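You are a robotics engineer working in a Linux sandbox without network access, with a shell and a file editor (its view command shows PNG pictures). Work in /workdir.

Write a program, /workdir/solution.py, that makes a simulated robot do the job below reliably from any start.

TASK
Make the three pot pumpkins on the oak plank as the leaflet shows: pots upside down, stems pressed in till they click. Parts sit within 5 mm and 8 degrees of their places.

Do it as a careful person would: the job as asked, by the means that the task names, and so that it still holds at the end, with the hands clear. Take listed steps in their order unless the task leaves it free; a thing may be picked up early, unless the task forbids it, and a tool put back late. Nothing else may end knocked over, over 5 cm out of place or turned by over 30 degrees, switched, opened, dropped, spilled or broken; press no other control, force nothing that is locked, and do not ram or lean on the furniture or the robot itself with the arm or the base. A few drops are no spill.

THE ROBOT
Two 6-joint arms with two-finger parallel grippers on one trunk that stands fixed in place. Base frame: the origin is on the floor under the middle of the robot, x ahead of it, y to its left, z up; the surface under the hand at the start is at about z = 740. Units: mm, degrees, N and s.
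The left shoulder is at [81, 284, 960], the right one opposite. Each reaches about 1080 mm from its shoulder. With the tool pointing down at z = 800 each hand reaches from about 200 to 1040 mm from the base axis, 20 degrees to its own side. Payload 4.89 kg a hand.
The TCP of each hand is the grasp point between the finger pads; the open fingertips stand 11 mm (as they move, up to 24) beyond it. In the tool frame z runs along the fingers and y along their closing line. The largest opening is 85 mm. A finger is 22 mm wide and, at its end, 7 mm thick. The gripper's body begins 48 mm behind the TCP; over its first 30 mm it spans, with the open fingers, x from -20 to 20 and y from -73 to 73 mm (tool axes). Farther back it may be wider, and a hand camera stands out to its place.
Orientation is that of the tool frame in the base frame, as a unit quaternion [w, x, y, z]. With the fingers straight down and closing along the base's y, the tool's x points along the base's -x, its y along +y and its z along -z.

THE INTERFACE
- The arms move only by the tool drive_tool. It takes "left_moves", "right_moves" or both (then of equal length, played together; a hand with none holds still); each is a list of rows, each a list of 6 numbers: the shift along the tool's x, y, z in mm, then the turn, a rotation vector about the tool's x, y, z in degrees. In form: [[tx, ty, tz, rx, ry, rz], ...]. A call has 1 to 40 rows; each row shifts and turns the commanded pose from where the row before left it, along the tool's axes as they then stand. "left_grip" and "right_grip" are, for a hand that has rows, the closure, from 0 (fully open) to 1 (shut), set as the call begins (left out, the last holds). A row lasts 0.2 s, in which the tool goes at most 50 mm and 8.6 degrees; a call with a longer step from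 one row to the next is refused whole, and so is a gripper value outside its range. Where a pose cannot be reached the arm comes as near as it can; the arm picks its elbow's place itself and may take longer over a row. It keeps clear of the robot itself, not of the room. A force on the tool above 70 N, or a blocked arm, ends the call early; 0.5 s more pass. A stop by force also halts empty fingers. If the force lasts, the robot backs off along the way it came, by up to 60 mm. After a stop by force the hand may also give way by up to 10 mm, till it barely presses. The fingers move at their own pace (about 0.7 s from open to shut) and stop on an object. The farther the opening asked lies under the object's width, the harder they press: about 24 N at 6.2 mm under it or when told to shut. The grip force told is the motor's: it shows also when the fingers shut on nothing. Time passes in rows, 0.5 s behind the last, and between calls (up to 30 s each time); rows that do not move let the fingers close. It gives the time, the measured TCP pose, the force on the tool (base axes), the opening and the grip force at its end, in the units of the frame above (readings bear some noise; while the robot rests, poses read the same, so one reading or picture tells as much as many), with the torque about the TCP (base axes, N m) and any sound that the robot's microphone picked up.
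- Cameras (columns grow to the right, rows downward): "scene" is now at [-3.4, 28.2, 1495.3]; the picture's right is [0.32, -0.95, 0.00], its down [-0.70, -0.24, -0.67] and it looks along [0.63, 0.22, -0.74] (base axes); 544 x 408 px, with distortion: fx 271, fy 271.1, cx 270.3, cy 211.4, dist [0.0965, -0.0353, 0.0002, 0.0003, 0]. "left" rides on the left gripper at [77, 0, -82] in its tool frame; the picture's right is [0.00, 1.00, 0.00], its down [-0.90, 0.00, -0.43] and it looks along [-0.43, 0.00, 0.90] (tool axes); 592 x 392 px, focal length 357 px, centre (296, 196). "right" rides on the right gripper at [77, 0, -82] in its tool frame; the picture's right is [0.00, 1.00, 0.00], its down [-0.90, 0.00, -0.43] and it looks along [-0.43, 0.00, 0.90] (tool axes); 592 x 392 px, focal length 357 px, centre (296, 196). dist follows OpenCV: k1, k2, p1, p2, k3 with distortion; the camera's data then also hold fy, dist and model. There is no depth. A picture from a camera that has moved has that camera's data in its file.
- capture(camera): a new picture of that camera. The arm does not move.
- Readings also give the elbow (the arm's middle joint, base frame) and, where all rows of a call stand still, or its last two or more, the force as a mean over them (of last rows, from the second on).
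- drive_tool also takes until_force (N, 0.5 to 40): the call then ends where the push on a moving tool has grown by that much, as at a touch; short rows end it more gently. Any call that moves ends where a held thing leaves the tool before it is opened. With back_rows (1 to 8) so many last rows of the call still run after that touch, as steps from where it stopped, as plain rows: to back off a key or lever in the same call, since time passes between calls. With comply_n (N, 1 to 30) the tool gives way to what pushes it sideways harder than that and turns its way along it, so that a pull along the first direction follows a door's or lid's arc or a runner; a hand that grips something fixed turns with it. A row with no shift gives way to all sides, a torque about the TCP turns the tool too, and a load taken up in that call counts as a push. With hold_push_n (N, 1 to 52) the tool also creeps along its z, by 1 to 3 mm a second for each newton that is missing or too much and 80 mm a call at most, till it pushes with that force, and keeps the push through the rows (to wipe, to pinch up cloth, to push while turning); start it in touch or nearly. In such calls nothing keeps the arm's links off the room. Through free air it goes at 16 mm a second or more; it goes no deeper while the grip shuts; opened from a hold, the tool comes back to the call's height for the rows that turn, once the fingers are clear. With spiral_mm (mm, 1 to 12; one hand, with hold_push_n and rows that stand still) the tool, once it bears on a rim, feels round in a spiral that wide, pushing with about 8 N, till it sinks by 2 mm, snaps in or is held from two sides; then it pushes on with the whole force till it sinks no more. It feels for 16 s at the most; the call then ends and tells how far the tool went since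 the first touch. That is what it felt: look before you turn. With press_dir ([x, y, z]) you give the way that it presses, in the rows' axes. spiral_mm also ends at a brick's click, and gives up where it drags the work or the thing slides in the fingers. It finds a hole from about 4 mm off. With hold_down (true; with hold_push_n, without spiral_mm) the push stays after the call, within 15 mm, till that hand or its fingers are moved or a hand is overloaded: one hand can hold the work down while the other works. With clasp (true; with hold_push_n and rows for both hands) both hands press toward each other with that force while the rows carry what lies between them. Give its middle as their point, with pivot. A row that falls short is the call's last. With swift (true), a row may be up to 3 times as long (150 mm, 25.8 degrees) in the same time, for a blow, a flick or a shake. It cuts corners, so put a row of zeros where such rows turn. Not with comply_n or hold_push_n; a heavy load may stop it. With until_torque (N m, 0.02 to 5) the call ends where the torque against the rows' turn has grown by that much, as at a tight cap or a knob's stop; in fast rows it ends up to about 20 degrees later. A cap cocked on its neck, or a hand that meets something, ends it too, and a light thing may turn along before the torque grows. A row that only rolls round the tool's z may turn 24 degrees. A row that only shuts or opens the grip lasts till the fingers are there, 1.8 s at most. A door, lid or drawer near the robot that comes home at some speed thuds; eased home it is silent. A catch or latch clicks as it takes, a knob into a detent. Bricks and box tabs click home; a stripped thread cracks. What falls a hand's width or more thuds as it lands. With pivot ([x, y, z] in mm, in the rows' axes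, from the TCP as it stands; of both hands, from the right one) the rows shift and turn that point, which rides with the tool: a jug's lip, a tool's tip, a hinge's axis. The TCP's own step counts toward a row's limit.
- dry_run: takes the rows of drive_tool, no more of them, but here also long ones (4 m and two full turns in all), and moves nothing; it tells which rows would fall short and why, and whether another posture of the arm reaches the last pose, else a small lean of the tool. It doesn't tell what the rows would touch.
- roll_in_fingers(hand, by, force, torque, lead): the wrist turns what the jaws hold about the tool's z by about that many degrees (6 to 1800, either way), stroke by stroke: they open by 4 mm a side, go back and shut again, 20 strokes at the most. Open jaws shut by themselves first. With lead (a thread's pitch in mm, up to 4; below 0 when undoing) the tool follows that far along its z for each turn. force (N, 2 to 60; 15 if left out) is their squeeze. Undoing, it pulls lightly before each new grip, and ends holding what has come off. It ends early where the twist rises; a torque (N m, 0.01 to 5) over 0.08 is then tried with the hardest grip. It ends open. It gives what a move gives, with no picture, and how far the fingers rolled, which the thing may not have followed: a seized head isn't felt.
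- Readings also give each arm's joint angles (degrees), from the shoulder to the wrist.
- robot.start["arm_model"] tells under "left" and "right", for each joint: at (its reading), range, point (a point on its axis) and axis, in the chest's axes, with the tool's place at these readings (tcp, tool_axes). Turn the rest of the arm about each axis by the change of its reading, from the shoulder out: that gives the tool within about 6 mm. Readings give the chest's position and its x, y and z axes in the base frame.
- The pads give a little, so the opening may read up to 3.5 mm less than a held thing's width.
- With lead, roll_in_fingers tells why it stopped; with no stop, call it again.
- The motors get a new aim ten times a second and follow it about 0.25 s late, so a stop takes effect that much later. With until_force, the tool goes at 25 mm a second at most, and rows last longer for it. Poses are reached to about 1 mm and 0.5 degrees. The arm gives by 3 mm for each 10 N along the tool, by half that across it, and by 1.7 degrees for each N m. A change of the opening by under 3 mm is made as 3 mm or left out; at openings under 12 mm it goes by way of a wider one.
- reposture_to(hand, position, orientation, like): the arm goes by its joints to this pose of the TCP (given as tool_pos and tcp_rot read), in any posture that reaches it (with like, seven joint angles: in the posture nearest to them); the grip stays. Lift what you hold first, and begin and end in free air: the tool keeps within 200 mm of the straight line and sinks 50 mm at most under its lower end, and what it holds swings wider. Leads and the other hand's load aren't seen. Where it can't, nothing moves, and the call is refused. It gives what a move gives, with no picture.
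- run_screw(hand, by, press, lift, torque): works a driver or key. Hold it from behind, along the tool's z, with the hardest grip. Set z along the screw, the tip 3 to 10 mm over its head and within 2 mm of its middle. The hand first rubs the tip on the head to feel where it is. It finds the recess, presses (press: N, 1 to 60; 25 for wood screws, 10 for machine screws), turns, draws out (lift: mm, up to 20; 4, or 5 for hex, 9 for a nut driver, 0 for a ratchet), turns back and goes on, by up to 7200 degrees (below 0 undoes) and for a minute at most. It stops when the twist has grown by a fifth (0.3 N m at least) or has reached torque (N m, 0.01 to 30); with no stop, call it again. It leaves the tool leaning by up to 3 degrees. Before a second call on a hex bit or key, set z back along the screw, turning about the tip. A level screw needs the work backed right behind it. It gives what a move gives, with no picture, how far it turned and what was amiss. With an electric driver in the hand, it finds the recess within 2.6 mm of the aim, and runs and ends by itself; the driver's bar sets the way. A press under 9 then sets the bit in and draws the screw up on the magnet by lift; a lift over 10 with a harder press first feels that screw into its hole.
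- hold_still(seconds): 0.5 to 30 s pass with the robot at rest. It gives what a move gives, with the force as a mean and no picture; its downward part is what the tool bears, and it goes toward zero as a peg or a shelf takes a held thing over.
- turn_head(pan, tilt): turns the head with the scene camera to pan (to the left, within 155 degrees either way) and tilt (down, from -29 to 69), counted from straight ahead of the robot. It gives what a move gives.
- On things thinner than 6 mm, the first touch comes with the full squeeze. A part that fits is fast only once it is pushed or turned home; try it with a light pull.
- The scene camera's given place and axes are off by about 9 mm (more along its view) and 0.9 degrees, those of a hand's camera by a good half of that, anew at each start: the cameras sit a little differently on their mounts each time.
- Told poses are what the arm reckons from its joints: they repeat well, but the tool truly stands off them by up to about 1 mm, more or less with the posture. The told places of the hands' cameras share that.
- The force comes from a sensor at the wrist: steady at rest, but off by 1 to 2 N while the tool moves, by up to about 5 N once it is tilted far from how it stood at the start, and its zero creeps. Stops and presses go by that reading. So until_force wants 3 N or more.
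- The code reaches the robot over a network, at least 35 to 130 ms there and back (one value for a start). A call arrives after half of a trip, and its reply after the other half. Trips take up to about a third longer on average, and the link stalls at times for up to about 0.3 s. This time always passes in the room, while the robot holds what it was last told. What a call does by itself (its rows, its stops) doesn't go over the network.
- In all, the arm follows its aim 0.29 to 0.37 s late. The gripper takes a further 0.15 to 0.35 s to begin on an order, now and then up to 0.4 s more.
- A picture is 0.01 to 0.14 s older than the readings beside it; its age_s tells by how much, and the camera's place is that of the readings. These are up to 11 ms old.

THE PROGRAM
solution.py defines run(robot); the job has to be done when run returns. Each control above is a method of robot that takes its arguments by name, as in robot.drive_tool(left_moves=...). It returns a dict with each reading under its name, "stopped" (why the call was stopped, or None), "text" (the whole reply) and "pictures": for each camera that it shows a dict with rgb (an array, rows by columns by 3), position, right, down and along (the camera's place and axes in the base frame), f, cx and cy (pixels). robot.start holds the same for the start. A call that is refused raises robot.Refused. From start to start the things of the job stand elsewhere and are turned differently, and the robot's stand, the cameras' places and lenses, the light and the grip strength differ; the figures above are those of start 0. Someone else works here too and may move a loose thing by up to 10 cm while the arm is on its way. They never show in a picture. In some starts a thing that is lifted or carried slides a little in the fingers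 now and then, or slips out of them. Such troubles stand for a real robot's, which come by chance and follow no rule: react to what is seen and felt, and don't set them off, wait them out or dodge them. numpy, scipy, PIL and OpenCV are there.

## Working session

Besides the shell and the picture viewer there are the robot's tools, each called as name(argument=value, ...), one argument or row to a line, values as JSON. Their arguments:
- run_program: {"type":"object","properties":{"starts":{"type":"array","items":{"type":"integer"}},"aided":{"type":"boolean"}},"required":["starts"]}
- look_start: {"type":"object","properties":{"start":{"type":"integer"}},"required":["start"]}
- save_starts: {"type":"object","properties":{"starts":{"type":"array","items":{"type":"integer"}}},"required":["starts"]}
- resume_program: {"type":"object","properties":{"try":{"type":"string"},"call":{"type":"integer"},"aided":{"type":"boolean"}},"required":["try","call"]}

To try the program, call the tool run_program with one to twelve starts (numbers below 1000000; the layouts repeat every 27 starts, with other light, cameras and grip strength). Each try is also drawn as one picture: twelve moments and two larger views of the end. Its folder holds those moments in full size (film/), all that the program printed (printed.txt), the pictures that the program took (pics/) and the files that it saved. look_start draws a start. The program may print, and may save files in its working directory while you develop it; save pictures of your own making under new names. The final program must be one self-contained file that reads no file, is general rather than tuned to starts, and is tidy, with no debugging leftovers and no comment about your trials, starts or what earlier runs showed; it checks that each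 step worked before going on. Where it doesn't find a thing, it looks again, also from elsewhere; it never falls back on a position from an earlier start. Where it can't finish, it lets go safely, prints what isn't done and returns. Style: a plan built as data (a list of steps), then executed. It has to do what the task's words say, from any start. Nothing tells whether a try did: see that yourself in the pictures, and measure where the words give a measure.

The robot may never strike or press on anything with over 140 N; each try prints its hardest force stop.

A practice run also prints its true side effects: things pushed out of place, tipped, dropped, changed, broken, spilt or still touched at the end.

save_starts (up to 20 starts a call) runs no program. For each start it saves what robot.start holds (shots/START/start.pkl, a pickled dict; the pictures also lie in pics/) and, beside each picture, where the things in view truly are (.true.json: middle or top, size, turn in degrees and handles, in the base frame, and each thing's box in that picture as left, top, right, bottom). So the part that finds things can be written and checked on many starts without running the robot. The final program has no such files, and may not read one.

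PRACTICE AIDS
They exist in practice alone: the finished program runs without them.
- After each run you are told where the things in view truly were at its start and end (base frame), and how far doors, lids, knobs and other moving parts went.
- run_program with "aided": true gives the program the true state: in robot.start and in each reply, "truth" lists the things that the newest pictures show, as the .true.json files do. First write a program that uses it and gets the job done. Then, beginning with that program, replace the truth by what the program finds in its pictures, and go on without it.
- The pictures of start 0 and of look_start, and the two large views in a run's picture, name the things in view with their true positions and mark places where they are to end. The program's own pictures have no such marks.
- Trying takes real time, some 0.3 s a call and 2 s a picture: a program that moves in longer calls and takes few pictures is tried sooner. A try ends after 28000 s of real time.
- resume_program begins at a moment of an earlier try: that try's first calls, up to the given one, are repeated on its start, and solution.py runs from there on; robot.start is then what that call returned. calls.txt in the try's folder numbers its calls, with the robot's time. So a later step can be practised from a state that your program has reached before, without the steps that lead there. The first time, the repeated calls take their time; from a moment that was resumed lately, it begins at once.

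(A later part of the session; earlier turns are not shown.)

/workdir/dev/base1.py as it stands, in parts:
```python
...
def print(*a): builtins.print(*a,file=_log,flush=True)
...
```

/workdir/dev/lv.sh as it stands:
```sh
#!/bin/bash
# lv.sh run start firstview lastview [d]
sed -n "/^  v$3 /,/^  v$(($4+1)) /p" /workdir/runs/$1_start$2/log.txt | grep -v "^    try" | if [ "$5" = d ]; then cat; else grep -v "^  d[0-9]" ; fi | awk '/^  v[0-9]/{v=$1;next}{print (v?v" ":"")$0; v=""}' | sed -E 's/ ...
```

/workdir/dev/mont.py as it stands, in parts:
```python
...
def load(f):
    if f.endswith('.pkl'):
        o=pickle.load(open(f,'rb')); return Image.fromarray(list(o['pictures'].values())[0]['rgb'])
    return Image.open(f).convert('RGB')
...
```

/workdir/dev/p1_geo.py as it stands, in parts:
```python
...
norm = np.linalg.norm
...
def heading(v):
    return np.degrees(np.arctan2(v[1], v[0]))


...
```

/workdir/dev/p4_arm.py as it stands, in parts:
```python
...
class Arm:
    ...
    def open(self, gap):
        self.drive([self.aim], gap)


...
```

```bash
cd /workdir && dev/lv.sh 018 79 42 44 d | cut -c1-150 | tail -12; echo; dev/lv.sh 018 80 82 93 d | grep -v '^plan' | cut -c1-150 | grep -v 'n=1[0-9] to .* gap 8[45]' | head -40; echo; dev/lv.sh 018 81 66 68 d | tail -10 | cut -c1-150
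```

```text
 d131 t=377.4 l n=40 to [797.1 115.9 949.3] err [1.5 0.7 -0.3] F [-0.4, 1.8, 0.2] gap 59.1 21.9 {} 
 d132 t=379.5 l n=7 to [797.1 115.9 839.3] err [1.5 0.8 0.3] F [-0.4, 1.8, 0.3] gap 59.1 22.1 {} 
v44 hold middle pot m=0.45 e=0.58 n=96 at [797.7 116.3 822.1] tilt 1 yaw -45 ERR [-1.3 -0.7 3.1] T 1 yaw -47.0 change [-2. 0.6 -1.2 0.2 -0.7 1.]
confirm plank m=0.16 e=0.56 n=32 at [798.1 129. 752.] tilt 0 yaw -90 ERR [0.1 -1. 0.] T 0 yaw -90.0
 d134 t=381.0 l n=1 to [798.7 117.4 838.] err [-0.1 -0.6 0.6] F [-0.1, 1.8, 0.4] gap 59.1 21.4 {} 
 d135 t=383.9 l n=14 to [798.7 117.4 808.] err [0.5 1. 5.9] F [0.8, 2.3, 1.9] gap 59.1 21.5 {force: 4.5} STOP 12 (left hand): 
lowered middle pot 3.9 [0. 0. 0.]
 d136 t=385.6 l n=5 to [798.7 117.4 840.] err [-0.2 -0.1 0.2] F [-0.1, 2.1, -0.2] gap 59.1 21.9 {} 
mishap in hand: the middle pot met something on its way down
plan middle pot 51 38 [(0, L, 50, 0, 0.0, 1.9, 45), (322, L, 50, 0, 1.5, 9.0, 61)]
 d137 t=401.1 l n=40 to [598.3 442.6 842.9] err [0.2 -0.1 0.2] F [-0.6, 0.0, -1.5] gap 59.1 21.5 {} 
 d138 t=403.0 l n=6 to [590.9 459.1 830.9] err [-0.4 0.2 0.5] F [-0.4, 0.3, -1.6] gap 59.1 21.4 {} 

v82 measure first collar m=0.50 e=0.52 n=283 at [784.2 102.8 760.7] tilt 0 yaw 132 ERR [0.2 0.8 -0.3] T 0 yaw 131.0
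sits? first collar [174.6 -213.1 -82.1] 0.0 42.0
 d248 t=671.4 l n=29 to [766.1 93.6 829.5] err [-0.5 -0.4 -0.1] F [-0.5, 1.5, -0.4] gap 84.8 0.0 {_grip: 0.0} 
v83 confirm first collar m=0.55 e=0.57 n=134 at [784.1 102.6 760.6] tilt 0 yaw 132 ERR [0.1 0.6 -0.4] T 0 yaw 131.0
 d250 t=673.2 l n=1 to [766.6 93.8 827.5] err [-0.3 -0.4 -0.2] F [-0.2, 1.5, -0.2] gap 69.9 0.1 {_grip: 0.18} 
 d251 t=674.1 l n=1 to [766.6 93.8 827.5] err [-0.3 -0.4 -0.2] F [0.0, 1.3, -0.1] gap 69.9 0.0 {_grip: 0.18} 
 d252 t=677.7 l n=14 to [782.8 102. 777.7] err [0.1 0.2 -0.5] F [-0.6, 1.3, -0.6] gap 69.9 0.0 {force: 6} 
 d253 t=679.9 l n=1 to [782.8 102. 777.7] err [0.1 0.2 -0.1] F [-0.1, 1.3, -0.2] gap 54.0 37.8 {_grip: 1.0} 
 d254 t=681.5 l n=5 to [782.8 102. 807.7] err [-0.1 0.4 -0.6] F [-0.3, 1.6, -0.8] gap 41.2 1.5 {} STOP 5 (left hand): the held thing left the tool; th
v84 hold first collar m=0.21 e=0.27 n=96 at [784.3 103. 789.2] tilt 4 yaw 130 ERR [2.3 1. 28.2] T 0 yaw 120.0 change [-1.2 0.1 0.7 -0.4 4.4 1.3]
hold wide first collar m=0.49 e=0.51 n=113 at [782.6 102.5 762.3] tilt 1 yaw 130 ERR [0.6 0.5 1.3] T 0 yaw 120.0 change [-11.1 -0.2 25.6 -0.5 1. 1.4]
 d256 t=694.2 l n=40 to [958.7 220.3 889.4] err [0.1 -0.1 0.] F [-0.6, 1.4, -0.6] gap 0.0 30.6 {} 
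mishap in hand: the first collar slipped out of the fingers
mishap: the first collar slipped out of the fingers
 d257 t=699.0 l n=20 to [918. 329.5 965.] err [-0.3 -0.3 -0.3] F [-0.6, -0.2, -0.2] gap 84.8 0.1 {_grip: 0.0} 
v86 search first collar m=0.51 e=0.53 n=158 at [783.5 104.8 762.2] tilt 0 yaw -180 ERR [1.5 2.8 1.2] T 0 yaw 120.0
v88 measure first collar m=0.51 e=0.52 n=284 at [782.2 102.7 761.1] tilt 0 yaw -179 ERR [0.2 0.7 0.1] T 0 yaw 120.0
sits? first collar [174.6 -215.2 -81.8] 0.0 89.4
 d265 t=722.1 l n=23 to [777.1 83.1 829.8] err [0.6 0.4 0.1] F [-0.2, 1.1, 0.2] gap 84.8 0.1 {_grip: 0.0} 
v89 confirm first collar m=0.53 e=0.54 n=136 at [782.4 102.6 760.8] tilt 0 yaw -180 ERR [0.4 0.6 -0.2] T 0 yaw 120.0
 d267 t=723.9 l n=1 to [777.5 83.6 827.7] err [-1. -0.3 -0.1] F [-0.1, 1.0, 0.1] gap 69.9 0.0 {_grip: 0.18} 
 d268 t=724.9 l n=1 to [777.5 83.6 827.7] err [-1. -0.3 0.] F [-0.3, 1.2, 0.0] gap 69.9 0.0 {_grip: 0.18} 
 d269 t=728.5 l n=14 to [782. 101.2 777.9] err [-0.6 -0.4 0.] F [-0.7, 0.9, 0.1] gap 69.9 0.1 {force: 6} 
 d270 t=730.7 l n=1 to [782. 101.2 777.9] err [-0.6 -0.4 0.] F [-0.5, 1.0, 0.1] gap 54.0 37.4 {_grip: 1.0} 
 d271 t=732.4 l n=5 to [782. 101.2 807.9] err [-0.8 -0.4 -0.7] F [-0.2, 1.0, -0.3] gap 54.0 37.5 {} 
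v90 hold first collar m=0.47 e=0.49 n=132 at [781.7 102.5 790.4] tilt 1 yaw -177 ERR [-0.3 0.5 -0.6] T 1 yaw 120.0 change [0.3 0.2 -0.2 0.9 -1.5 -2.2]
 d273 t=745.4 l n=40 to [973.4 248.9 882.9] err [-0.5 0.2 -0.8] F [-0.7, 1.0, -0.3] gap 52.5 38.2 {} 
 d274 t=747.5 l n=7 to [995.6 277.8 893.5] err [-0.6 -0.3 -0.6] F [-0.9, 1.0, -0.5] gap 52.5 37.4 {} 
v91 hold first collar m=0.40 e=0.42 n=130 at [995.3 278.2 876.] tilt 2 yaw 91 ERR [-0.7 0.2 -2.] T 2 yaw 11.0 change [-2.6 -0.6 -0.7 0.8 2. -0.6]
hold wide first collar m=0.50 e=0.52 n=129 at [995.5 278.1 877.8] tilt 1 yaw 76 ERR [-0.5 0.1 -0.2] T 2 yaw 11.0 change [-0.8 -1.2 -2.1 -5.2 -0.9 13.4
confirm large pot m=0.63 e=0.68 n=127 at [997.7 276.8 799.6] tilt 0 yaw 150 ERR [0.7 -0.2 0.6] T 0 yaw 148.0
 d276 t=752.2 l n=3 to [997.2 276.3 890.] err [-0.5 0.6 0.8] F [-0.2, 1.3, -0.6] gap 52.5 37.5 {} 
 d277 t=753.1 l n=13 to [997.2 276.3 861.5] err [-0.8 1.9 28.2] F [-0.2, 1.5, -0.2] gap 52.5 37.8 {force: 4.5} 
lowered first collar 27.7 [0. 0. 0.]
 d278 t=754.1 l n=1 to [997.2 276.3 863.9] err [0.4 2.1 27.7] F [0.0, 1.5, -0.5] gap 52.5 37.7 {} 
mishap in hand: the first collar met something on its way down
 d279 t=761.8 l n=31 to [783.4 103.3 804.5] err [-6.7 9. 29.3] F [-0.8, -0.9, 1.4] gap 52.5 37.6 {} 
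 d280 t=763.2 l n=3 to [783.4 103.3 804.5] err [0.3 0.4 0.4] F [-0.8, -1.2, 1.2] gap 52.5 37.5 {} 
v92 hold first collar m=0.44 e=0.45 n=130 at [783. 103.6 790.] tilt 1 yaw -44 ERR [0. 0.6 -0.] T 2 yaw -110.0 change [0. 0.9 -0.2 0.4 0.5 -0.8]
confirm board m=0.36 e=0.57 n=64 at [830.5 187.4 754.3] tilt 0 yaw -90 ERR [-0.5 0.4 -0.7] T 0 yaw -90.0

 d171 t=528.3 l n=21 to [713.4 358.9 861.3] err [-0.2 0.7 0.4] F [0.6, -1.1, 0.9] gap 85.2 0.1 {_grip: 0.0} 
v68 confirm little pot m=0.47 e=0.73 n=249 at [673.4 359. 778.1] tilt 180 yaw -90 ERR [0.4 -0. 0.1] T 180 yaw -90.0
 d173 t=529.9 l n=1 to [712.6 358.7 859.6] err [-0. 0.5 0.] F [0.7, -0.7, 0.7] gap 26.0 0.0 {_grip: 0.7} 
 d174 t=530.8 l n=1 to [712.6 358.7 859.6] err [0.1 0.5 -0.1] F [0.8, -0.6, 0.6] gap 26.0 0.0 {_grip: 0.7} 
 d175 t=534.2 l n=14 to [702.2 358.8 807.6] err [-0.1 -0.7 -0.6] F [-0.1, -0.7, 1.1] gap 26.0 0.1 {force: 6} 
 d176 t=535.5 l n=1 to [702.2 358.8 807.6] err [-0.3 0.4 -0.6] F [-0.1, -0.8, 0.8] gap 0.0 31.4 {_grip: 1.0} 
 d177 t=537.0 l n=1 to [702.2 358.8 807.6] err [-0.3 0.4 -0.7] F [0.0, -0.8, 0.9] gap 30.0 0.0 {_grip: 0.65} 
 d178 t=539.0 l n=7 to [713. 358.7 861.5] err [0.1 -0.2 0.2] F [0.5, -0.8, 0.6] gap 30.0 0.1 {} 
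mishap: the fingers missed the little pot
 d179 t=541.1 l n=7 to [668.6 367.3 896.5] err [0. 0.6 -0.5] F [0.9, -0.2, 0.9] gap 84.8 0.1 {_grip: 0.0} 
```

```bash
cd /workdir && dev/lv.sh 018 86 199 204 d | cut -c1-140 | grep -v 'd5.. .*n=[1-6] to.*{}' | head -32; echo; dev/lv.sh 018 80 124 150 | grep 'third' | cut -c1-150 | grep -v '^sits' | head -16; echo; dev/lv.sh 018 79 113 122 | grep green | cut -c1-150
```

```text
v199 confirm knob stem m=0.46 e=0.76 n=81 at [697.7 -52.1 752.2] tilt 77 yaw 43 ERR [0.7 0.9 0.2] T 78 yaw 157.0
 d603 t=1574.7 r n=1 to [707.6 -17. 821.1] err [0.7 -0.1 0.] F [0.5, 0.6, 1.3] gap 47.9 0.0 {_grip: 0.44} 
 d604 t=1575.7 r n=1 to [707.6 -17. 821.1] err [0.7 -0.1 0.] F [0.7, 0.0, 1.3] gap 47.9 0.0 {_grip: 0.44} 
 d605 t=1579.2 r n=14 to [704.9 -33.2 770.7] err [0.7 -0.1 0.4] F [1.0, -0.2, 1.4] gap 47.9 0.1 {force: 6} 
 d606 t=1580.8 r n=1 to [704.9 -33.2 770.7] err [1.2 -0.1 1.5] F [0.1, 0.0, 4.7] gap 31.5 39.7 {_grip: 1.0} 
 d607 t=1582.7 r n=6 to [704.9 -33.2 800.7] err [0.3 -0.4 0.4] F [0.6, -0.5, 1.0] gap 31.1 39.6 {} 
v200 hold knob stem m=0.15 e=0.62 n=45 at [699.4 -51.1 780.6] tilt 74 yaw 44 ERR [1.4 2.9 2.6] T 67 yaw 159.0 change [0.8 1.6 -0.9 0.8 3.3 3
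plan knob stem 53 2 [(0, R, 52, (0.0), 0.0, 1.7, 21), (256, R, 52, (0.0), 1.3, 6.5, 57)]
 d609 t=1591.2 r n=19 to [983.6 -33.3 887.5] err [-0.2 -1.6 1.] F [0.5, -0.8, -1.8] gap 31.1 39.6 {} 
v201 hold knob stem m=0.22 e=0.75 n=42 at [996.5 -28.4 865.] tilt 2 yaw 30 ERR [-2.5 -0.4 2.] T 7 yaw 139.0 change [-0. -1.1 0.1 -0.4 -0.7 -
confirm little pot m=0.16 e=0.62 n=33 at [997.4 -26.4 787.8] tilt 0 yaw -165 ERR [0.4 1.6 0.8] T 0 yaw -169.0
 d611 t=1592.5 r n=1 to [984.5 -33.5 885.6] err [0.4 0.7 -0.] F [0.5, -0.8, -2.8] gap 31.1 39.7 {} 
 d612 t=1594.7 r n=20 to [984.5 -33.5 857.6] err [-0.7 -0.6 19.6] F [0.6, -0.7, -0.7] gap 31.1 39.5 {force: 4.5} STOP 8 (right hand): 
lowered knob stem 19.6 [0. 0. 0.]
 d613 t=1595.8 r n=2 to [984.5 -33.5 887.6] err [-0.8 -0.5 -0.] F [0.1, -1.0, -2.8] gap 31.1 40.0 {} 
 d614 t=1596.8 r n=1 to [987.3 -33.5 885.6] err [-0.4 -0.3 0.2] F [0.1, -1.0, -2.8] gap 31.1 39.4 {} 
 d615 t=1598.9 r n=20 to [987.3 -33.5 857.6] err [-0.4 0. 20.1] F [1.0, -1.0, -0.8] gap 31.1 39.7 {force: 4.5} STOP 8 (right hand): 
lowered knob stem 20.1 [2.8 0. 0.]
 d616 t=1600.1 r n=2 to [987.3 -33.5 887.6] err [-0.5 -0.1 -0.5] F [0.0, -0.8, -3.1] gap 31.1 39.3 {} 
 d617 t=1601.0 r n=1 to [981.7 -33.5 885.6] err [-0.1 -0.5 0.2] F [0.6, -0.9, -2.5] gap 31.1 39.6 {} 
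 d618 t=1603.1 r n=20 to [981.7 -33.5 857.6] err [-0.2 0.4 19.5] F [0.0, 0.2, -0.8] gap 31.1 40.0 {force: 4.5} STOP 8 (right hand): 
lowered knob stem 19.5 [-2.8 0. 0.]
 d619 t=1604.3 r n=2 to [981.7 -33.5 887.6] err [-0.4 0.4 -0.4] F [0.1, -0.1, -2.9] gap 31.1 39.4 {} 
 d620 t=1605.2 r n=1 to [985.9 -31.1 885.6] err [-0.2 0.5 0.1] F [0.0, -0.7, -2.5] gap 31.1 40.2 {} 
 d621 t=1607.3 r n=20 to [985.9 -31.1 857.6] err [-0.6 -0.8 20.1] F [0.9, -1.0, -1.1] gap 31.1 39.7 {force: 4.5} STOP 7 (right hand): 
lowered knob stem 20.1 [1.4 2.4 0.]
 d622 t=1608.5 r n=2 to [985.9 -31.1 887.6] err [0. -0.5 -0.] F [0.2, -0.7, -2.7] gap 31.1 40.2 {} 
 d623 t=1609.4 r n=1 to [983.1 -35.9 885.6] err [-0.1 -0.6 -0.2] F [0.8, -0.6, -2.5] gap 31.1 39.6 {} 
 d624 t=1611.7 r n=20 to [983.1 -35.9 857.6] err [-0.2 0.1 19.4] F [0.3, -0.4, -1.0] gap 31.1 39.6 {force: 4.5} STOP 8 (right hand): 
lowered knob stem 19.4 [-1.4 -2.4 0.]
 d625 t=1612.9 r n=2 to [983.1 -35.9 887.6] err [-0.4 0.2 -0.4] F [0.2, -0.4, -3.1] gap 31.1 40.3 {} 
 d626 t=1613.8 r n=1 to [983.1 -31.1 885.6] err [-0.5 -0.1 0.1] F [0.4, -0.9, -2.6] gap 31.1 39.7 {} 

v124 hold third collar m=0.45 e=0.46 n=124 at [782.6 -76.2 790.9] tilt 2 yaw -90 ERR [-0.4 0.8 -0.1] T 3 yaw -89.0 change [0. -0.4 -1.7 1.1 1. 0.9]
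plan third collar 529 2 [(0, L, 528, 0.0, 0.0, 2.4, 29), (37, L, 528, 0.0, 0.7, 4.0, 29)]
HARNESS dropped third collar transit 6 10 [994.7 71.9 862.2]
mishap in hand: the third collar slipped out of the fingers
mishap: the third collar slipped out of the fingers
v126 measure third collar m=0.07 e=0.22 n=230 at [1001.6 74.7 816.8] tilt 27 yaw -89 ERR [32.6 53.7 56.8] T 39 yaw -69.0
search near third collar m=0.25 e=0.30 n=160 at [1031.1 -121.1 744.1] tilt 0 yaw -130 ERR [62.1 -142.1 -15.9] T 39 yaw -69.0
v129 measure third collar m=0.23 e=0.27 n=492 at [1033. -120. 743.2] tilt 26 yaw -129 ERR [64. -141. -16.8] T 39 yaw -69.0
search near third collar m=0.18 e=0.22 n=421 at [985.8 -93.1 742.9] tilt 0 yaw -116 ERR [16.8 -114.1 -17.1] T 39 yaw -69.0
v131 search third collar m=0.22 e=0.26 n=318 at [1025.7 -121.9 743.3] tilt 0 yaw 152 ERR [56.7 -142.9 -16.7] T 39 yaw -69.0
v133 search third collar m=0.43 e=0.44 n=310 at [969.1 23.1 759.2] tilt 33 yaw -139 ERR [0.1 2.1 -0.8] T 39 yaw -69.0
v135 measure third collar m=0.34 e=0.39 n=290 at [969.4 22.5 758.4] tilt 36 yaw -140 ERR [0.4 1.5 -1.6] T 39 yaw -69.0
HARNESS drag third collar
v137 measure third collar m=0.01 e=0.13 n=284 at [968.4 -28.3 758.7] tilt 30 yaw -142 ERR [-0.6 -49.3 -1.3] T 39 yaw -69.0
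search near third collar m=0.21 e=0.26 n=307 at [991.9 -125.5 742.6] tilt 0 yaw 100 ERR [22.9 -146.5 -17.4] T 39 yaw -69.0
v140 measure third collar m=0.00 e=0.13 n=426 at [968.5 -28.3 760.8] tilt 31 yaw -144 ERR [-0.5 -49.3 0.8] T 39 yaw -69.0

plan green leaf 184 2 [(0, L, 40, 0, 0.0, 8.3, 5), (135, L, 40, 0, 0.0, 3.9, 5)]
v114 confirm green leaf m=0.10 e=0.14 n=133 at [675.3 44.6 766.4] tilt 0 yaw -90 ERR [-7.7 0.6 5.4] T 29 yaw -44.0
mishap: the green leaf is not where it was
v116 measure green leaf m=0.14 e=0.21 n=266 at [675.7 43.8 765.3] tilt 29 yaw -85 ERR [-7.3 -0.2 4.3] T 29 yaw -44.0
search near green leaf m=0.52 e=0.65 n=266 at [683.4 43.7 760.3] tilt 29 yaw -44 ERR [0.4 -0.3 -0.7] T 29 yaw -44.0
v119 measure green leaf m=0.55 e=0.68 n=399 at [683.3 43.6 759.5] tilt 29 yaw -44 ERR [0.3 -0.4 -1.5] T 29 yaw -44.0
sits? green leaf [-230.7 11.2 -84.2] 28.7 103.8
plan green leaf 966 8 [(0, L, 510, 5.0, 0.0, 5.4, 5), (1, L, 510, 5.0, 0.3, 4.9, 25), (1, L, 60, 0, 0.0, 8.3, 5), (135, L, 60, 0, 0.0, 3.9, 5)]
v120 confirm green leaf m=0.57 e=0.69 n=133 at [682.7 43.5 759.6] tilt 29 yaw -44 ERR [-0.3 -0.5 -1.4] T 29 yaw -44.0
v121 hold green leaf m=0.64 e=0.72 n=128 at [682.6 43.1 789.7] tilt 30 yaw -44 ERR [-0.4 -0.9 -1.3] T 29 yaw -44.0 change [-0.1 0. 0.1 -0.8 -0.8 -0.3]
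plan green leaf 185 6 [(0, L, 184, 5.0, 0.0, 4.8, 5), (1, L, 184, 5.0, 0.3, 4.6, 26), (1, L, 40, 0, 0.0, 8.3, 5), (135, L, 40, 0, 0.0, 3.9, 5)]
v122 hold green leaf m=0.56 e=0.66 n=125 at [580.2 -219.1 803.5] tilt 0 yaw -90 ERR [1.2 -0.1 -1.5] T 1 yaw -90.0 change [0.2 -0.4 -0. 0.1 -0.3 0.1]
lowered green leaf -0.4 [0. 0. 0.]
```

```bash
cd /workdir && export OMP_NUM_THREADS=1; dev/lv.sh 018 81 69 76 | grep little | cut -c1-150 | head -5; cat > dev/t33.py <<'E'
# collar grips: closing direction in the true collar frame against the gap
exec(open('dev/lib2.py').read())
rows=[]
for d in sorted(glob.glob('runs/01[578]_*')):
    prev=None
    for f in sorted(glob.glob(d+'/v*.pkl'))[18:]:
        o=pickle.load(open(f,'rb'))
        if o['held'] and 'collar' in o['held'] and 'tool' in o:
            c=(o['tool']@o['grip'])[:3,3]; ts=[t for t in o['truth'] or [] if t['name']=='burlap collar' and norm(c-t['centre'])<12]
            if ts:
                a=round((heading(o['tool'][:3,1])-ts[0]['yaw'])%180); cur=(a,o['gap'])
                if prev: rows.append((prev,cur))
                prev=cur if not prev else None
        else: prev=None
print(sorted(rows))
E
python3 dev/t33.py
```

```text
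v70 measure little pot m=0.02 e=0.09 n=494 at [672.9 358.5 778.2] tilt 180 yaw -90 ERR [-52.1 -70.5 0.2] T 180 yaw -86.0
search near little pot m=0.57 e=0.73 n=504 at [725.9 429.3 777.9] tilt 180 yaw 0 ERR [0.9 0.3 -0.1] T 180 yaw -86.0
v73 measure little pot m=0.47 e=0.69 n=749 at [726. 429.4 777.8] tilt 180 yaw 0 ERR [1. 0.4 -0.2] T 180 yaw -86.0
sits? little pot [-356.9 -122.4 49.5] 180.0 0
plan little pot 50 76 [(0, L, 0, 0, 0.1, 6.5, 11), (478, L, 0, 0, 1.8, 6.5, 66), (478, L, 26, 0, 1.6, 5.3, 63), (591, L, 26, 0, 1.3, 7.7, 40)]
[((0, 51.8), (180, 51.8)), ((0, 52.0), (180, 52.0)), ((0, 52.1), (0, 52.1)), ((0, 52.4), (1, 52.4)), ((1, 52.0), (0, 52.0)), ((1, 52.4), (0, 52.4)), ((1, 52.4), (1, 52.4)), ((1, 52.4), (1, 52.4)), ((1, 52.5), (0, 52.5)), ((15, 54.0), (16, 54.0)), ((15, 54.0), (31, 52.4)), ((16, 54.0), (16, 54.0)), ((16, 54.1), (15, 54.1)), ((16, 54.1), (16, 54.1)), ((30, 52.5), (30, 52.5)), ((31, 52.5), (32, 52.5)), ((32, 52.5), (31, 52.5)), ((45, 54.0), (44, 54.0)), ((45, 54.0), (45, 54.0)), ((45, 54.0), (62, 52.5)), ((46, 54.0), (46, 54.0)), ((46, 54.0), (58, 52.5)), ((54, 52.0), (59, 52.0)), ((60, 51.8), (60, 51.8)), ((60, 52.0), (60, 52.0)), ((60, 52.1), (61, 52.1)), ((60, 52.4), (50, 52.0)), ((60, 52.4), (60, 52.4)), ((60, 52.4), (61, 52.4)), ((60, 52.6), (60, 52.6)), ((60, 52.6), (60, 52.6)), ((61, 52.0), (60, 52.0)), ((61, 52.1), (61, 52.1)), ((61, 52.4), (60, 52.4)), ((61, 52.4), (61, 52.4)), ((61, 52.4), (61, 52.4)), ((61, 52.4), (61, 52.4)), ((61, 52.4), (61, 52.4)), ((61, 52.4), (61, 52.4)), ((75, 54.0), (75, 54.0)), ((77, 54.0), (77, 54.0)), ((90, 52.4), (90, 52.4)), ((90, 52.4), (90, 52.4)), ((91, 52.4), (90, 52.4)), ((91, 52.4), (91, 52.4)), ((91, 52.4), (91, 52.4)), ((91, 52.5), (91, 52.5)), ((105, 54.0), (106, 54.0)), ((105, 54.0), (106, 54.0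)), ((106, 54.0), (106, 54.0)), ((106, 54.5), (106, 54.5)), ((120, 52.6), (121, 52.6)), ((121, 52.4), (121, 52.4)), ((121, 52.5), (120, 52.0)), ((121, 52.5), (121, 52.5)), ((125, 54.0), (133, 54.0)), ((135, 53.9), (135, 53.9)), ((135, 53.9), (135, 53.9)), ((135, 53.9), (136, 53.9)), ((135, 54.0), (135, 54.0)), ((135, 54.0), (135, 54.0)), ((135, 54.0), (135, 54.0)), ((135, 54.0), (135, 54.0)), ((136, 54.0), (136, 54.0)), ((136, 54.0), (136, 54.0)), ((136, 54.0), (136, 54.0)), ((136, 54.1), (136, 54.1)), ((149, 52.5), (149, 52.5)), ((150, 52.0), (150, 52.0)), ((150, 52.0), (150, 52.0)), ((150, 52.0), (151, 52.0)), ((150, 52.1), (150, 52.1)), ((150, 52.4), (150, 52.4)), ((150, 52.4), (150, 52.4)), ((150, 52.5), (150, 52.5)), ((150, 52.5), (150, 52.5)), ((150, 52.5), (151, 52.5)), ((151, 51.9), (150, 51.9)), ((151, 52.5), (150, 52.5)), ((151, 52.5), (150, 52.5)), ((151, 52.5), (151, 52.5)), ((152, 52.5), (151, 52.5)), ((165, 53.9), (165, 53.9)), ((165, 54.0), (165, 54.0)), ((165, 54.0), (165, 54.0)), ((165, 54.0), (166, 54.0)), ((166, 53.9), (166, 53.9)), ((166, 54.0), (166, 54.0)), ((166, 54.0), (166, 54.0)), ((166, 54.0), (166, 54.0)), ((166, 54.0), (167, 54.0)), ((167, 54.0), (179, 52.4)), ((180, 51.8), (0, 51.8)), ((180, 52.5), (1, 52.5))]
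```

```bash
cd /workdir && wc -l dev/p*.py dev/d_notes.py dev/drop.py && cat dev/build.sh && cat dev/p1_geo.py
```

```text
  291 dev/p1_geo.py
   76 dev/p2a_hand.py
  169 dev/p2b_kit.py
  201 dev/p3_fit.py
   35 dev/p3b_calib.py
  166 dev/p4_arm.py
  310 dev/p5_bench.py
  176 dev/p6_plan.py
  312 dev/p7_work.py
   34 dev/d_notes.py
   39 dev/drop.py
 1809 total
#!/bin/bash
# usage: build.sh dev|final [extra files]
cd /workdir/dev
if [ "$1" = final ]; then cat p[1-9]*.py | grep -v '# DEV' > ../solution.py; else shift; cat p[1-9]*.py d_notes.py "$@" > ../solution.py; fi
python3 -m py_compile ../solution.py && wc -l ../solution.py
"""Builds the three pot pumpkins of the leaflet on the oak plank.

Every part is found by fitting its shape to the edges in the hand cameras'
pictures.  A planner picks the arm, the grasp and, where one grasp cannot turn
a part far enough, a place to set it down in between.  Units: mm, degrees, N.
"""
import itertools
from collections import namedtuple
from functools import lru_cache

import cv2
import numpy as np
from scipy.ndimage import maximum_filter
from scipy.optimize import least_squares
from scipy.spatial.transform import Rotation

# ---------------------------------------------------------------- geometry

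X, Y, Z = np.eye(3)
inv = np.linalg.inv
norm = np.linalg.norm


def unit(v):
    v = np.asarray(v, float)
    return v / np.maximum(norm(v, axis=-1, keepdims=True), 1e-9)


def shift(x=0.0, y=0.0, z=0.0):
    T = np.eye(4)
    T[:3, 3] = x, y, z
    return T


def pose(position, R):
    T = shift(*position)
    T[:3, :3] = R
    return T


def turn(axis, degrees):
    return pose((0, 0, 0), Rotation.from_rotvec(unit(axis) * degrees, degrees=True).as_matrix())


def twist(six):
    """The pose given by a shift and a rotation vector."""
    return pose(six[:3], Rotation.from_rotvec(six[3:], degrees=True).as_matrix())


def untwist(T):
    return np.r_[T[:3, 3], Rotation.from_matrix(T[:3, :3]).as_rotvec(degrees=True)]


def apply(T, points):
    return np.asarray(points) @ T[:3, :3].T + T[:3, 3]


def angle(a, b):
    return np.degrees(np.arccos(np.clip(unit(a) @ unit(b), -1, 1)))


def heading(v):
    return np.degrees(np.arctan2(v[1], v[0]))


def is_level(T, degrees):
    return abs(T[2, 2]) > np.cos(np.radians(degrees))


def wrap(degrees, period=360):
    return (degrees + period / 2) % period - period / 2


def ring(count):
    a = np.arange(count) * 2 * np.pi / count
    return np.c_[np.cos(a), np.sin(a), 0 * a]


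def spaced(length, step):
    """Fractions that spread points evenly over a length."""
    count = max(1, round(length / step))
    return (np.arange(count)[:, None] + 0.5) / count


def straight(start, end, count):
    """Poses along a straight line, turning evenly."""
    step = untwist(inv(start) @ end)
    return np.array([start @ twist(step * t) for t in np.linspace(0, 1, count + 1)])


# ------------------------------------------------------------------ shapes
# A shape gives the signed distance of points from it and, for an eye, points
# on the edges that a picture may show, with the edges' directions.

class Field:
    """Signed distance from a plane polygon."""
    SCALE = 4

    def __init__(self, polygon):
        self.low = polygon.min(0) - 20
        self.size = np.ceil((polygon.max(0) + 20 - self.low) * self.SCALE).astype(int)
        inside = np.zeros(self.size[::-1], np.uint8)
        cv2.fillPoly(inside, [np.int32((polygon - self.low) * self.SCALE * 16)], 1, shift=4)
        self.grid = (cv2.distanceTransform(1 - inside, cv2.DIST_L2, 5)
                     - cv2.distanceTransform(inside, cv2.DIST_L2, 5)) / self.SCALE

    def __call__(self, u, v):
        u, v = (u - self.low[0]) * self.SCALE, (v - self.low[1]) * self.SCALE
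        i, j = np.clip(u, 0, self.size[0] - 1), np.clip(v, 0, self.size[1] - 1)
        return self.grid[(j + 0.5).astype(int), (i + 0.5).astype(int)] + np.hypot(u - i, v - j) / self.SCALE


class Lathe:
    """A solid turned about z from (radius, z) corners, anticlockwise."""

    def __init__(self, profile, creases=()):
        self.profile = np.array(profile, float)
        self.creases = creases
        outline = self.profile
        if outline[0, 0] == 0:
            outline = np.r_[outline, outline[::-1] * (-1, 1)]
        self.field = Field(outline)
        radius, top = self.profile.max(0)
        self.box = np.array([(-radius, -radius, self.profile[:, 1].min()), (radius, radius, top)])
        self.sides = np.roll(self.profile, -1, 0) - self.profile
        self.normals = unit(self.sides[:, ::-1] * (1, -1))

    def bent(self, points):
        return points

    def distance(self, p):
        return self.field(np.hypot(p[..., 0], p[..., 1]), p[..., 2])

    def skin(self, step):
        stations = np.vstack([np.linspace(corner, corner + side, int(norm(side) / step) + 1, endpoint=False)
                              for corner, side in zip(self.profile, self.sides) if max(corner[0], side[0]) > 0])
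        return self.bent(np.vstack([r * ring(int(2 * np.pi * r / step) + 1) + z * Z for r, z in stations]))

    def edges(self, eye, step):
        points, ways = [], []
        out = unit(eye * (1, 1, 0))
        for i, ((r, z), side, (nr, nz)) in enumerate(zip(self.profile, self.sides, self.normals)):
            if r == 0:
                continue
            cosine = (nr * r - nz * (eye[2] - z)) / (nr * (eye @ out) + 1e-9)
            if nr > 0.05 and abs(cosine) < 1:
                along = (r, z) + side * spaced(norm(side), step)
                for sign in (-1, 1):
                    radial = cosine * out + sign * np.sqrt(1 - cosine ** 2) * np.cross(Z, out)
                    points.append(along[:, :1] * radial + along[:, 1:] * Z)
                    ways.append(np.tile(unit(side[0] * radial + side[1] * Z), (len(along), 1)))
            before = self.normals[i - 1]
            if before[0] * nz - before[1] * nr > 0:
                radial = ring(max(10, int(2 * np.pi * r / step)))
                faces = [n[0] * (radial @ eye - r) + n[1] * (eye[2] - z) > 0 for n in (before, (nr, nz))]
                shown = faces[0] | faces[1] if i in self.creases else faces[0] ^ faces[1]
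                points.append(r * radial[shown] + z * Z)
                ways.append(np.cross(Z, radial[shown]))
        points, ways = np.vstack(points), np.vstack(ways)
        return self.bent(points), unit(self.bent(points + 0.1 * ways) - self.bent(points))


class Twig(Lathe):
    """A turned solid that bends above z = 0 and has a knot, given as a shape and its pose.

    spine: rows of z, the axis' x and y there, and how the cross section slopes along x and y.
    """

    def __init__(self, profile, creases, spine, knot):
        super().__init__(profile, creases)
        self.spine, self.knot = np.array(spine, float), knot

    def warp(self, p):
        x, y, slope_x, slope_y = (np.interp(p[..., 2], self.spine[:, 0], column) for column in self.spine.T[1:])
        return np.stack([x, y, slope_x * p[..., 0] + slope_y * p[..., 1]], -1)

    def bent(self, points):
        return points + self.warp(points)

    def distance(self, p):
        shape, T = self.knot
        return np.minimum(super().distance(p - self.warp(p - self.warp(p))), shape.distance(apply(inv(T), p)))

    def skin(self, step):
        shape, T = self.knot
        return np.r_[super().skin(step), apply(T, shape.skin(step))]

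    def edges(self, eye, step):
        (shape, T), (points, ways) = self.knot, super().edges(eye, step)
        more, more_ways = shape.edges(apply(inv(T), eye), step / 2)
        return np.r_[points, apply(T, more)], np.r_[ways, more_ways @ T[:3, :3].T]


class Wires:
    """A solid whose edges are fixed closed lines."""

    def __init__(self, loops):
        self.loops = [np.array(loop, float) for loop in loops]
        every = np.vstack(self.loops)
        self.box = np.array([every.min(0), every.max(0)])
        self.sampled = {}

    def edges(self, eye, step):
        if step not in self.sampled:
            points, ways = [], []
            for loop in self.loops:
                sides = np.roll(loop, -1, 0) - loop
                ends = np.cumsum(norm(sides, axis=1))
                at = spaced(ends[-1], step)[:, 0] * ends[-1]
                i = np.searchsorted(ends, at)
                ways.append(unit(sides[i]))
                points.append(loop[i] + sides[i] - (ends[i] - at)[:, None] * ways[-1])
            self.sampled[step] = np.vstack(points), np.vstack(ways)
        return self.sampled[step]

    def skin(self, step):
        return self.edges(Z, step)[0]


class Sheet(Wires):
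    """A flat part with a hole at its origin; it lies between two heights, its outline is the first loop."""

    def __init__(self, loops, hole, low, high):
        super().__init__([*loops, hole[0] * ring(40) + hole[1] * Z])
        self.field, self.hole, self.low, self.high = Field(self.loops[0][:, :2]), hole[0], low, high
        self.box[0, 2] = 0

    def distance(self, p):
        across = np.maximum(self.field(p[..., 0], p[..., 1]), self.hole - np.hypot(p[..., 0], p[..., 1]))
        upward = np.maximum(self.low - p[..., 2], p[..., 2] - self.high)
        return np.hypot(np.maximum(across, 0), np.maximum(upward, 0)) + np.minimum(np.maximum(across, upward), 0)


class Block(Wires):
    """A box between two corners, with round holes (x, y, radius) in its top; its outline may lie lower by a bevel."""

    def __init__(self, low, high, holes=(), bevel=0.0):
        corners = [(low[0], low[1]), (high[0], low[1]), (high[0], high[1]), (low[0], high[1])]
        super().__init__([[(x, y, high[2] - bevel) for x, y in corners]]
                         + [r * ring(40) + (x, y, high[2]) for x, y, r in holes])
        self.box = np.array([low, high], float)
        self.holes = holes

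    def distance(self, p):
        d = np.maximum(self.box[0] - p, p - self.box[1])
        d = norm(np.maximum(d, 0), axis=-1) + np.minimum(d.max(-1), 0)
        for x, y, r in self.holes:
            d = np.maximum(d, r - np.hypot(p[..., 0] - x, p[..., 1] - y))
        return d

    def skin(self, step):
        axes = [np.linspace(a, b, int(np.ceil((b - a) / step)) + 1) for a, b in self.box.T]
        grid = np.stack(np.meshgrid(*axes), -1).reshape(-1, 3)
        return grid[((grid == self.box[0]) | (grid == self.box[1])).any(1)]


class Group:
    """Shapes fixed to one another, each at its offset."""

    def __init__(self, members):
        self.members = [(shape, np.array(offset, float)) for shape, offset in members]
        corners = np.vstack([shape.box + offset for shape, offset in self.members])
        self.box = np.array([corners.min(0), corners.max(0)])

    def distance(self, p):
        return nearest([(shape, shift(*offset)) for shape, offset in self.members], p)

    def edges(self, eye, step):
        found = [(shape.edges(eye - offset, step), offset) for shape, offset in self.members]
        return np.vstack([e[0] + offset for e, offset in found]), np.vstack([e[1] for e, _ in found])

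    def skin(self, step):
        return np.vstack([shape.skin(step) + offset for shape, offset in self.members])


def nearest(solids, points, far=15.0):
    """Signed distance, up to far, of points from the nearest of some (shape, pose) pairs."""
    flat = points.reshape(-1, 3)
    best = np.full(len(flat), far)
    low, high = flat.min(0, initial=np.inf), flat.max(0, initial=-np.inf)
    for shape, T in solids:
        middle = apply(T, (shape.box[0] + shape.box[1]) / 2)
        half = abs(T[:3, :3]) @ (shape.box[1] - shape.box[0]) / 2 + far
        if (middle + half < low).any() or (middle - half > high).any():
            continue
        near = np.flatnonzero(abs(flat[:, 2] - middle[2]) < half[2])
        near = near[(abs(flat[near, :2] - middle[:2]) < half[:2]).all(1)]
        if len(near):
            best[near] = np.minimum(best[near], shape.distance((flat[near] - T[:3, 3]) @ T[:3, :3]))
    return best.reshape(points.shape[:-1])
```

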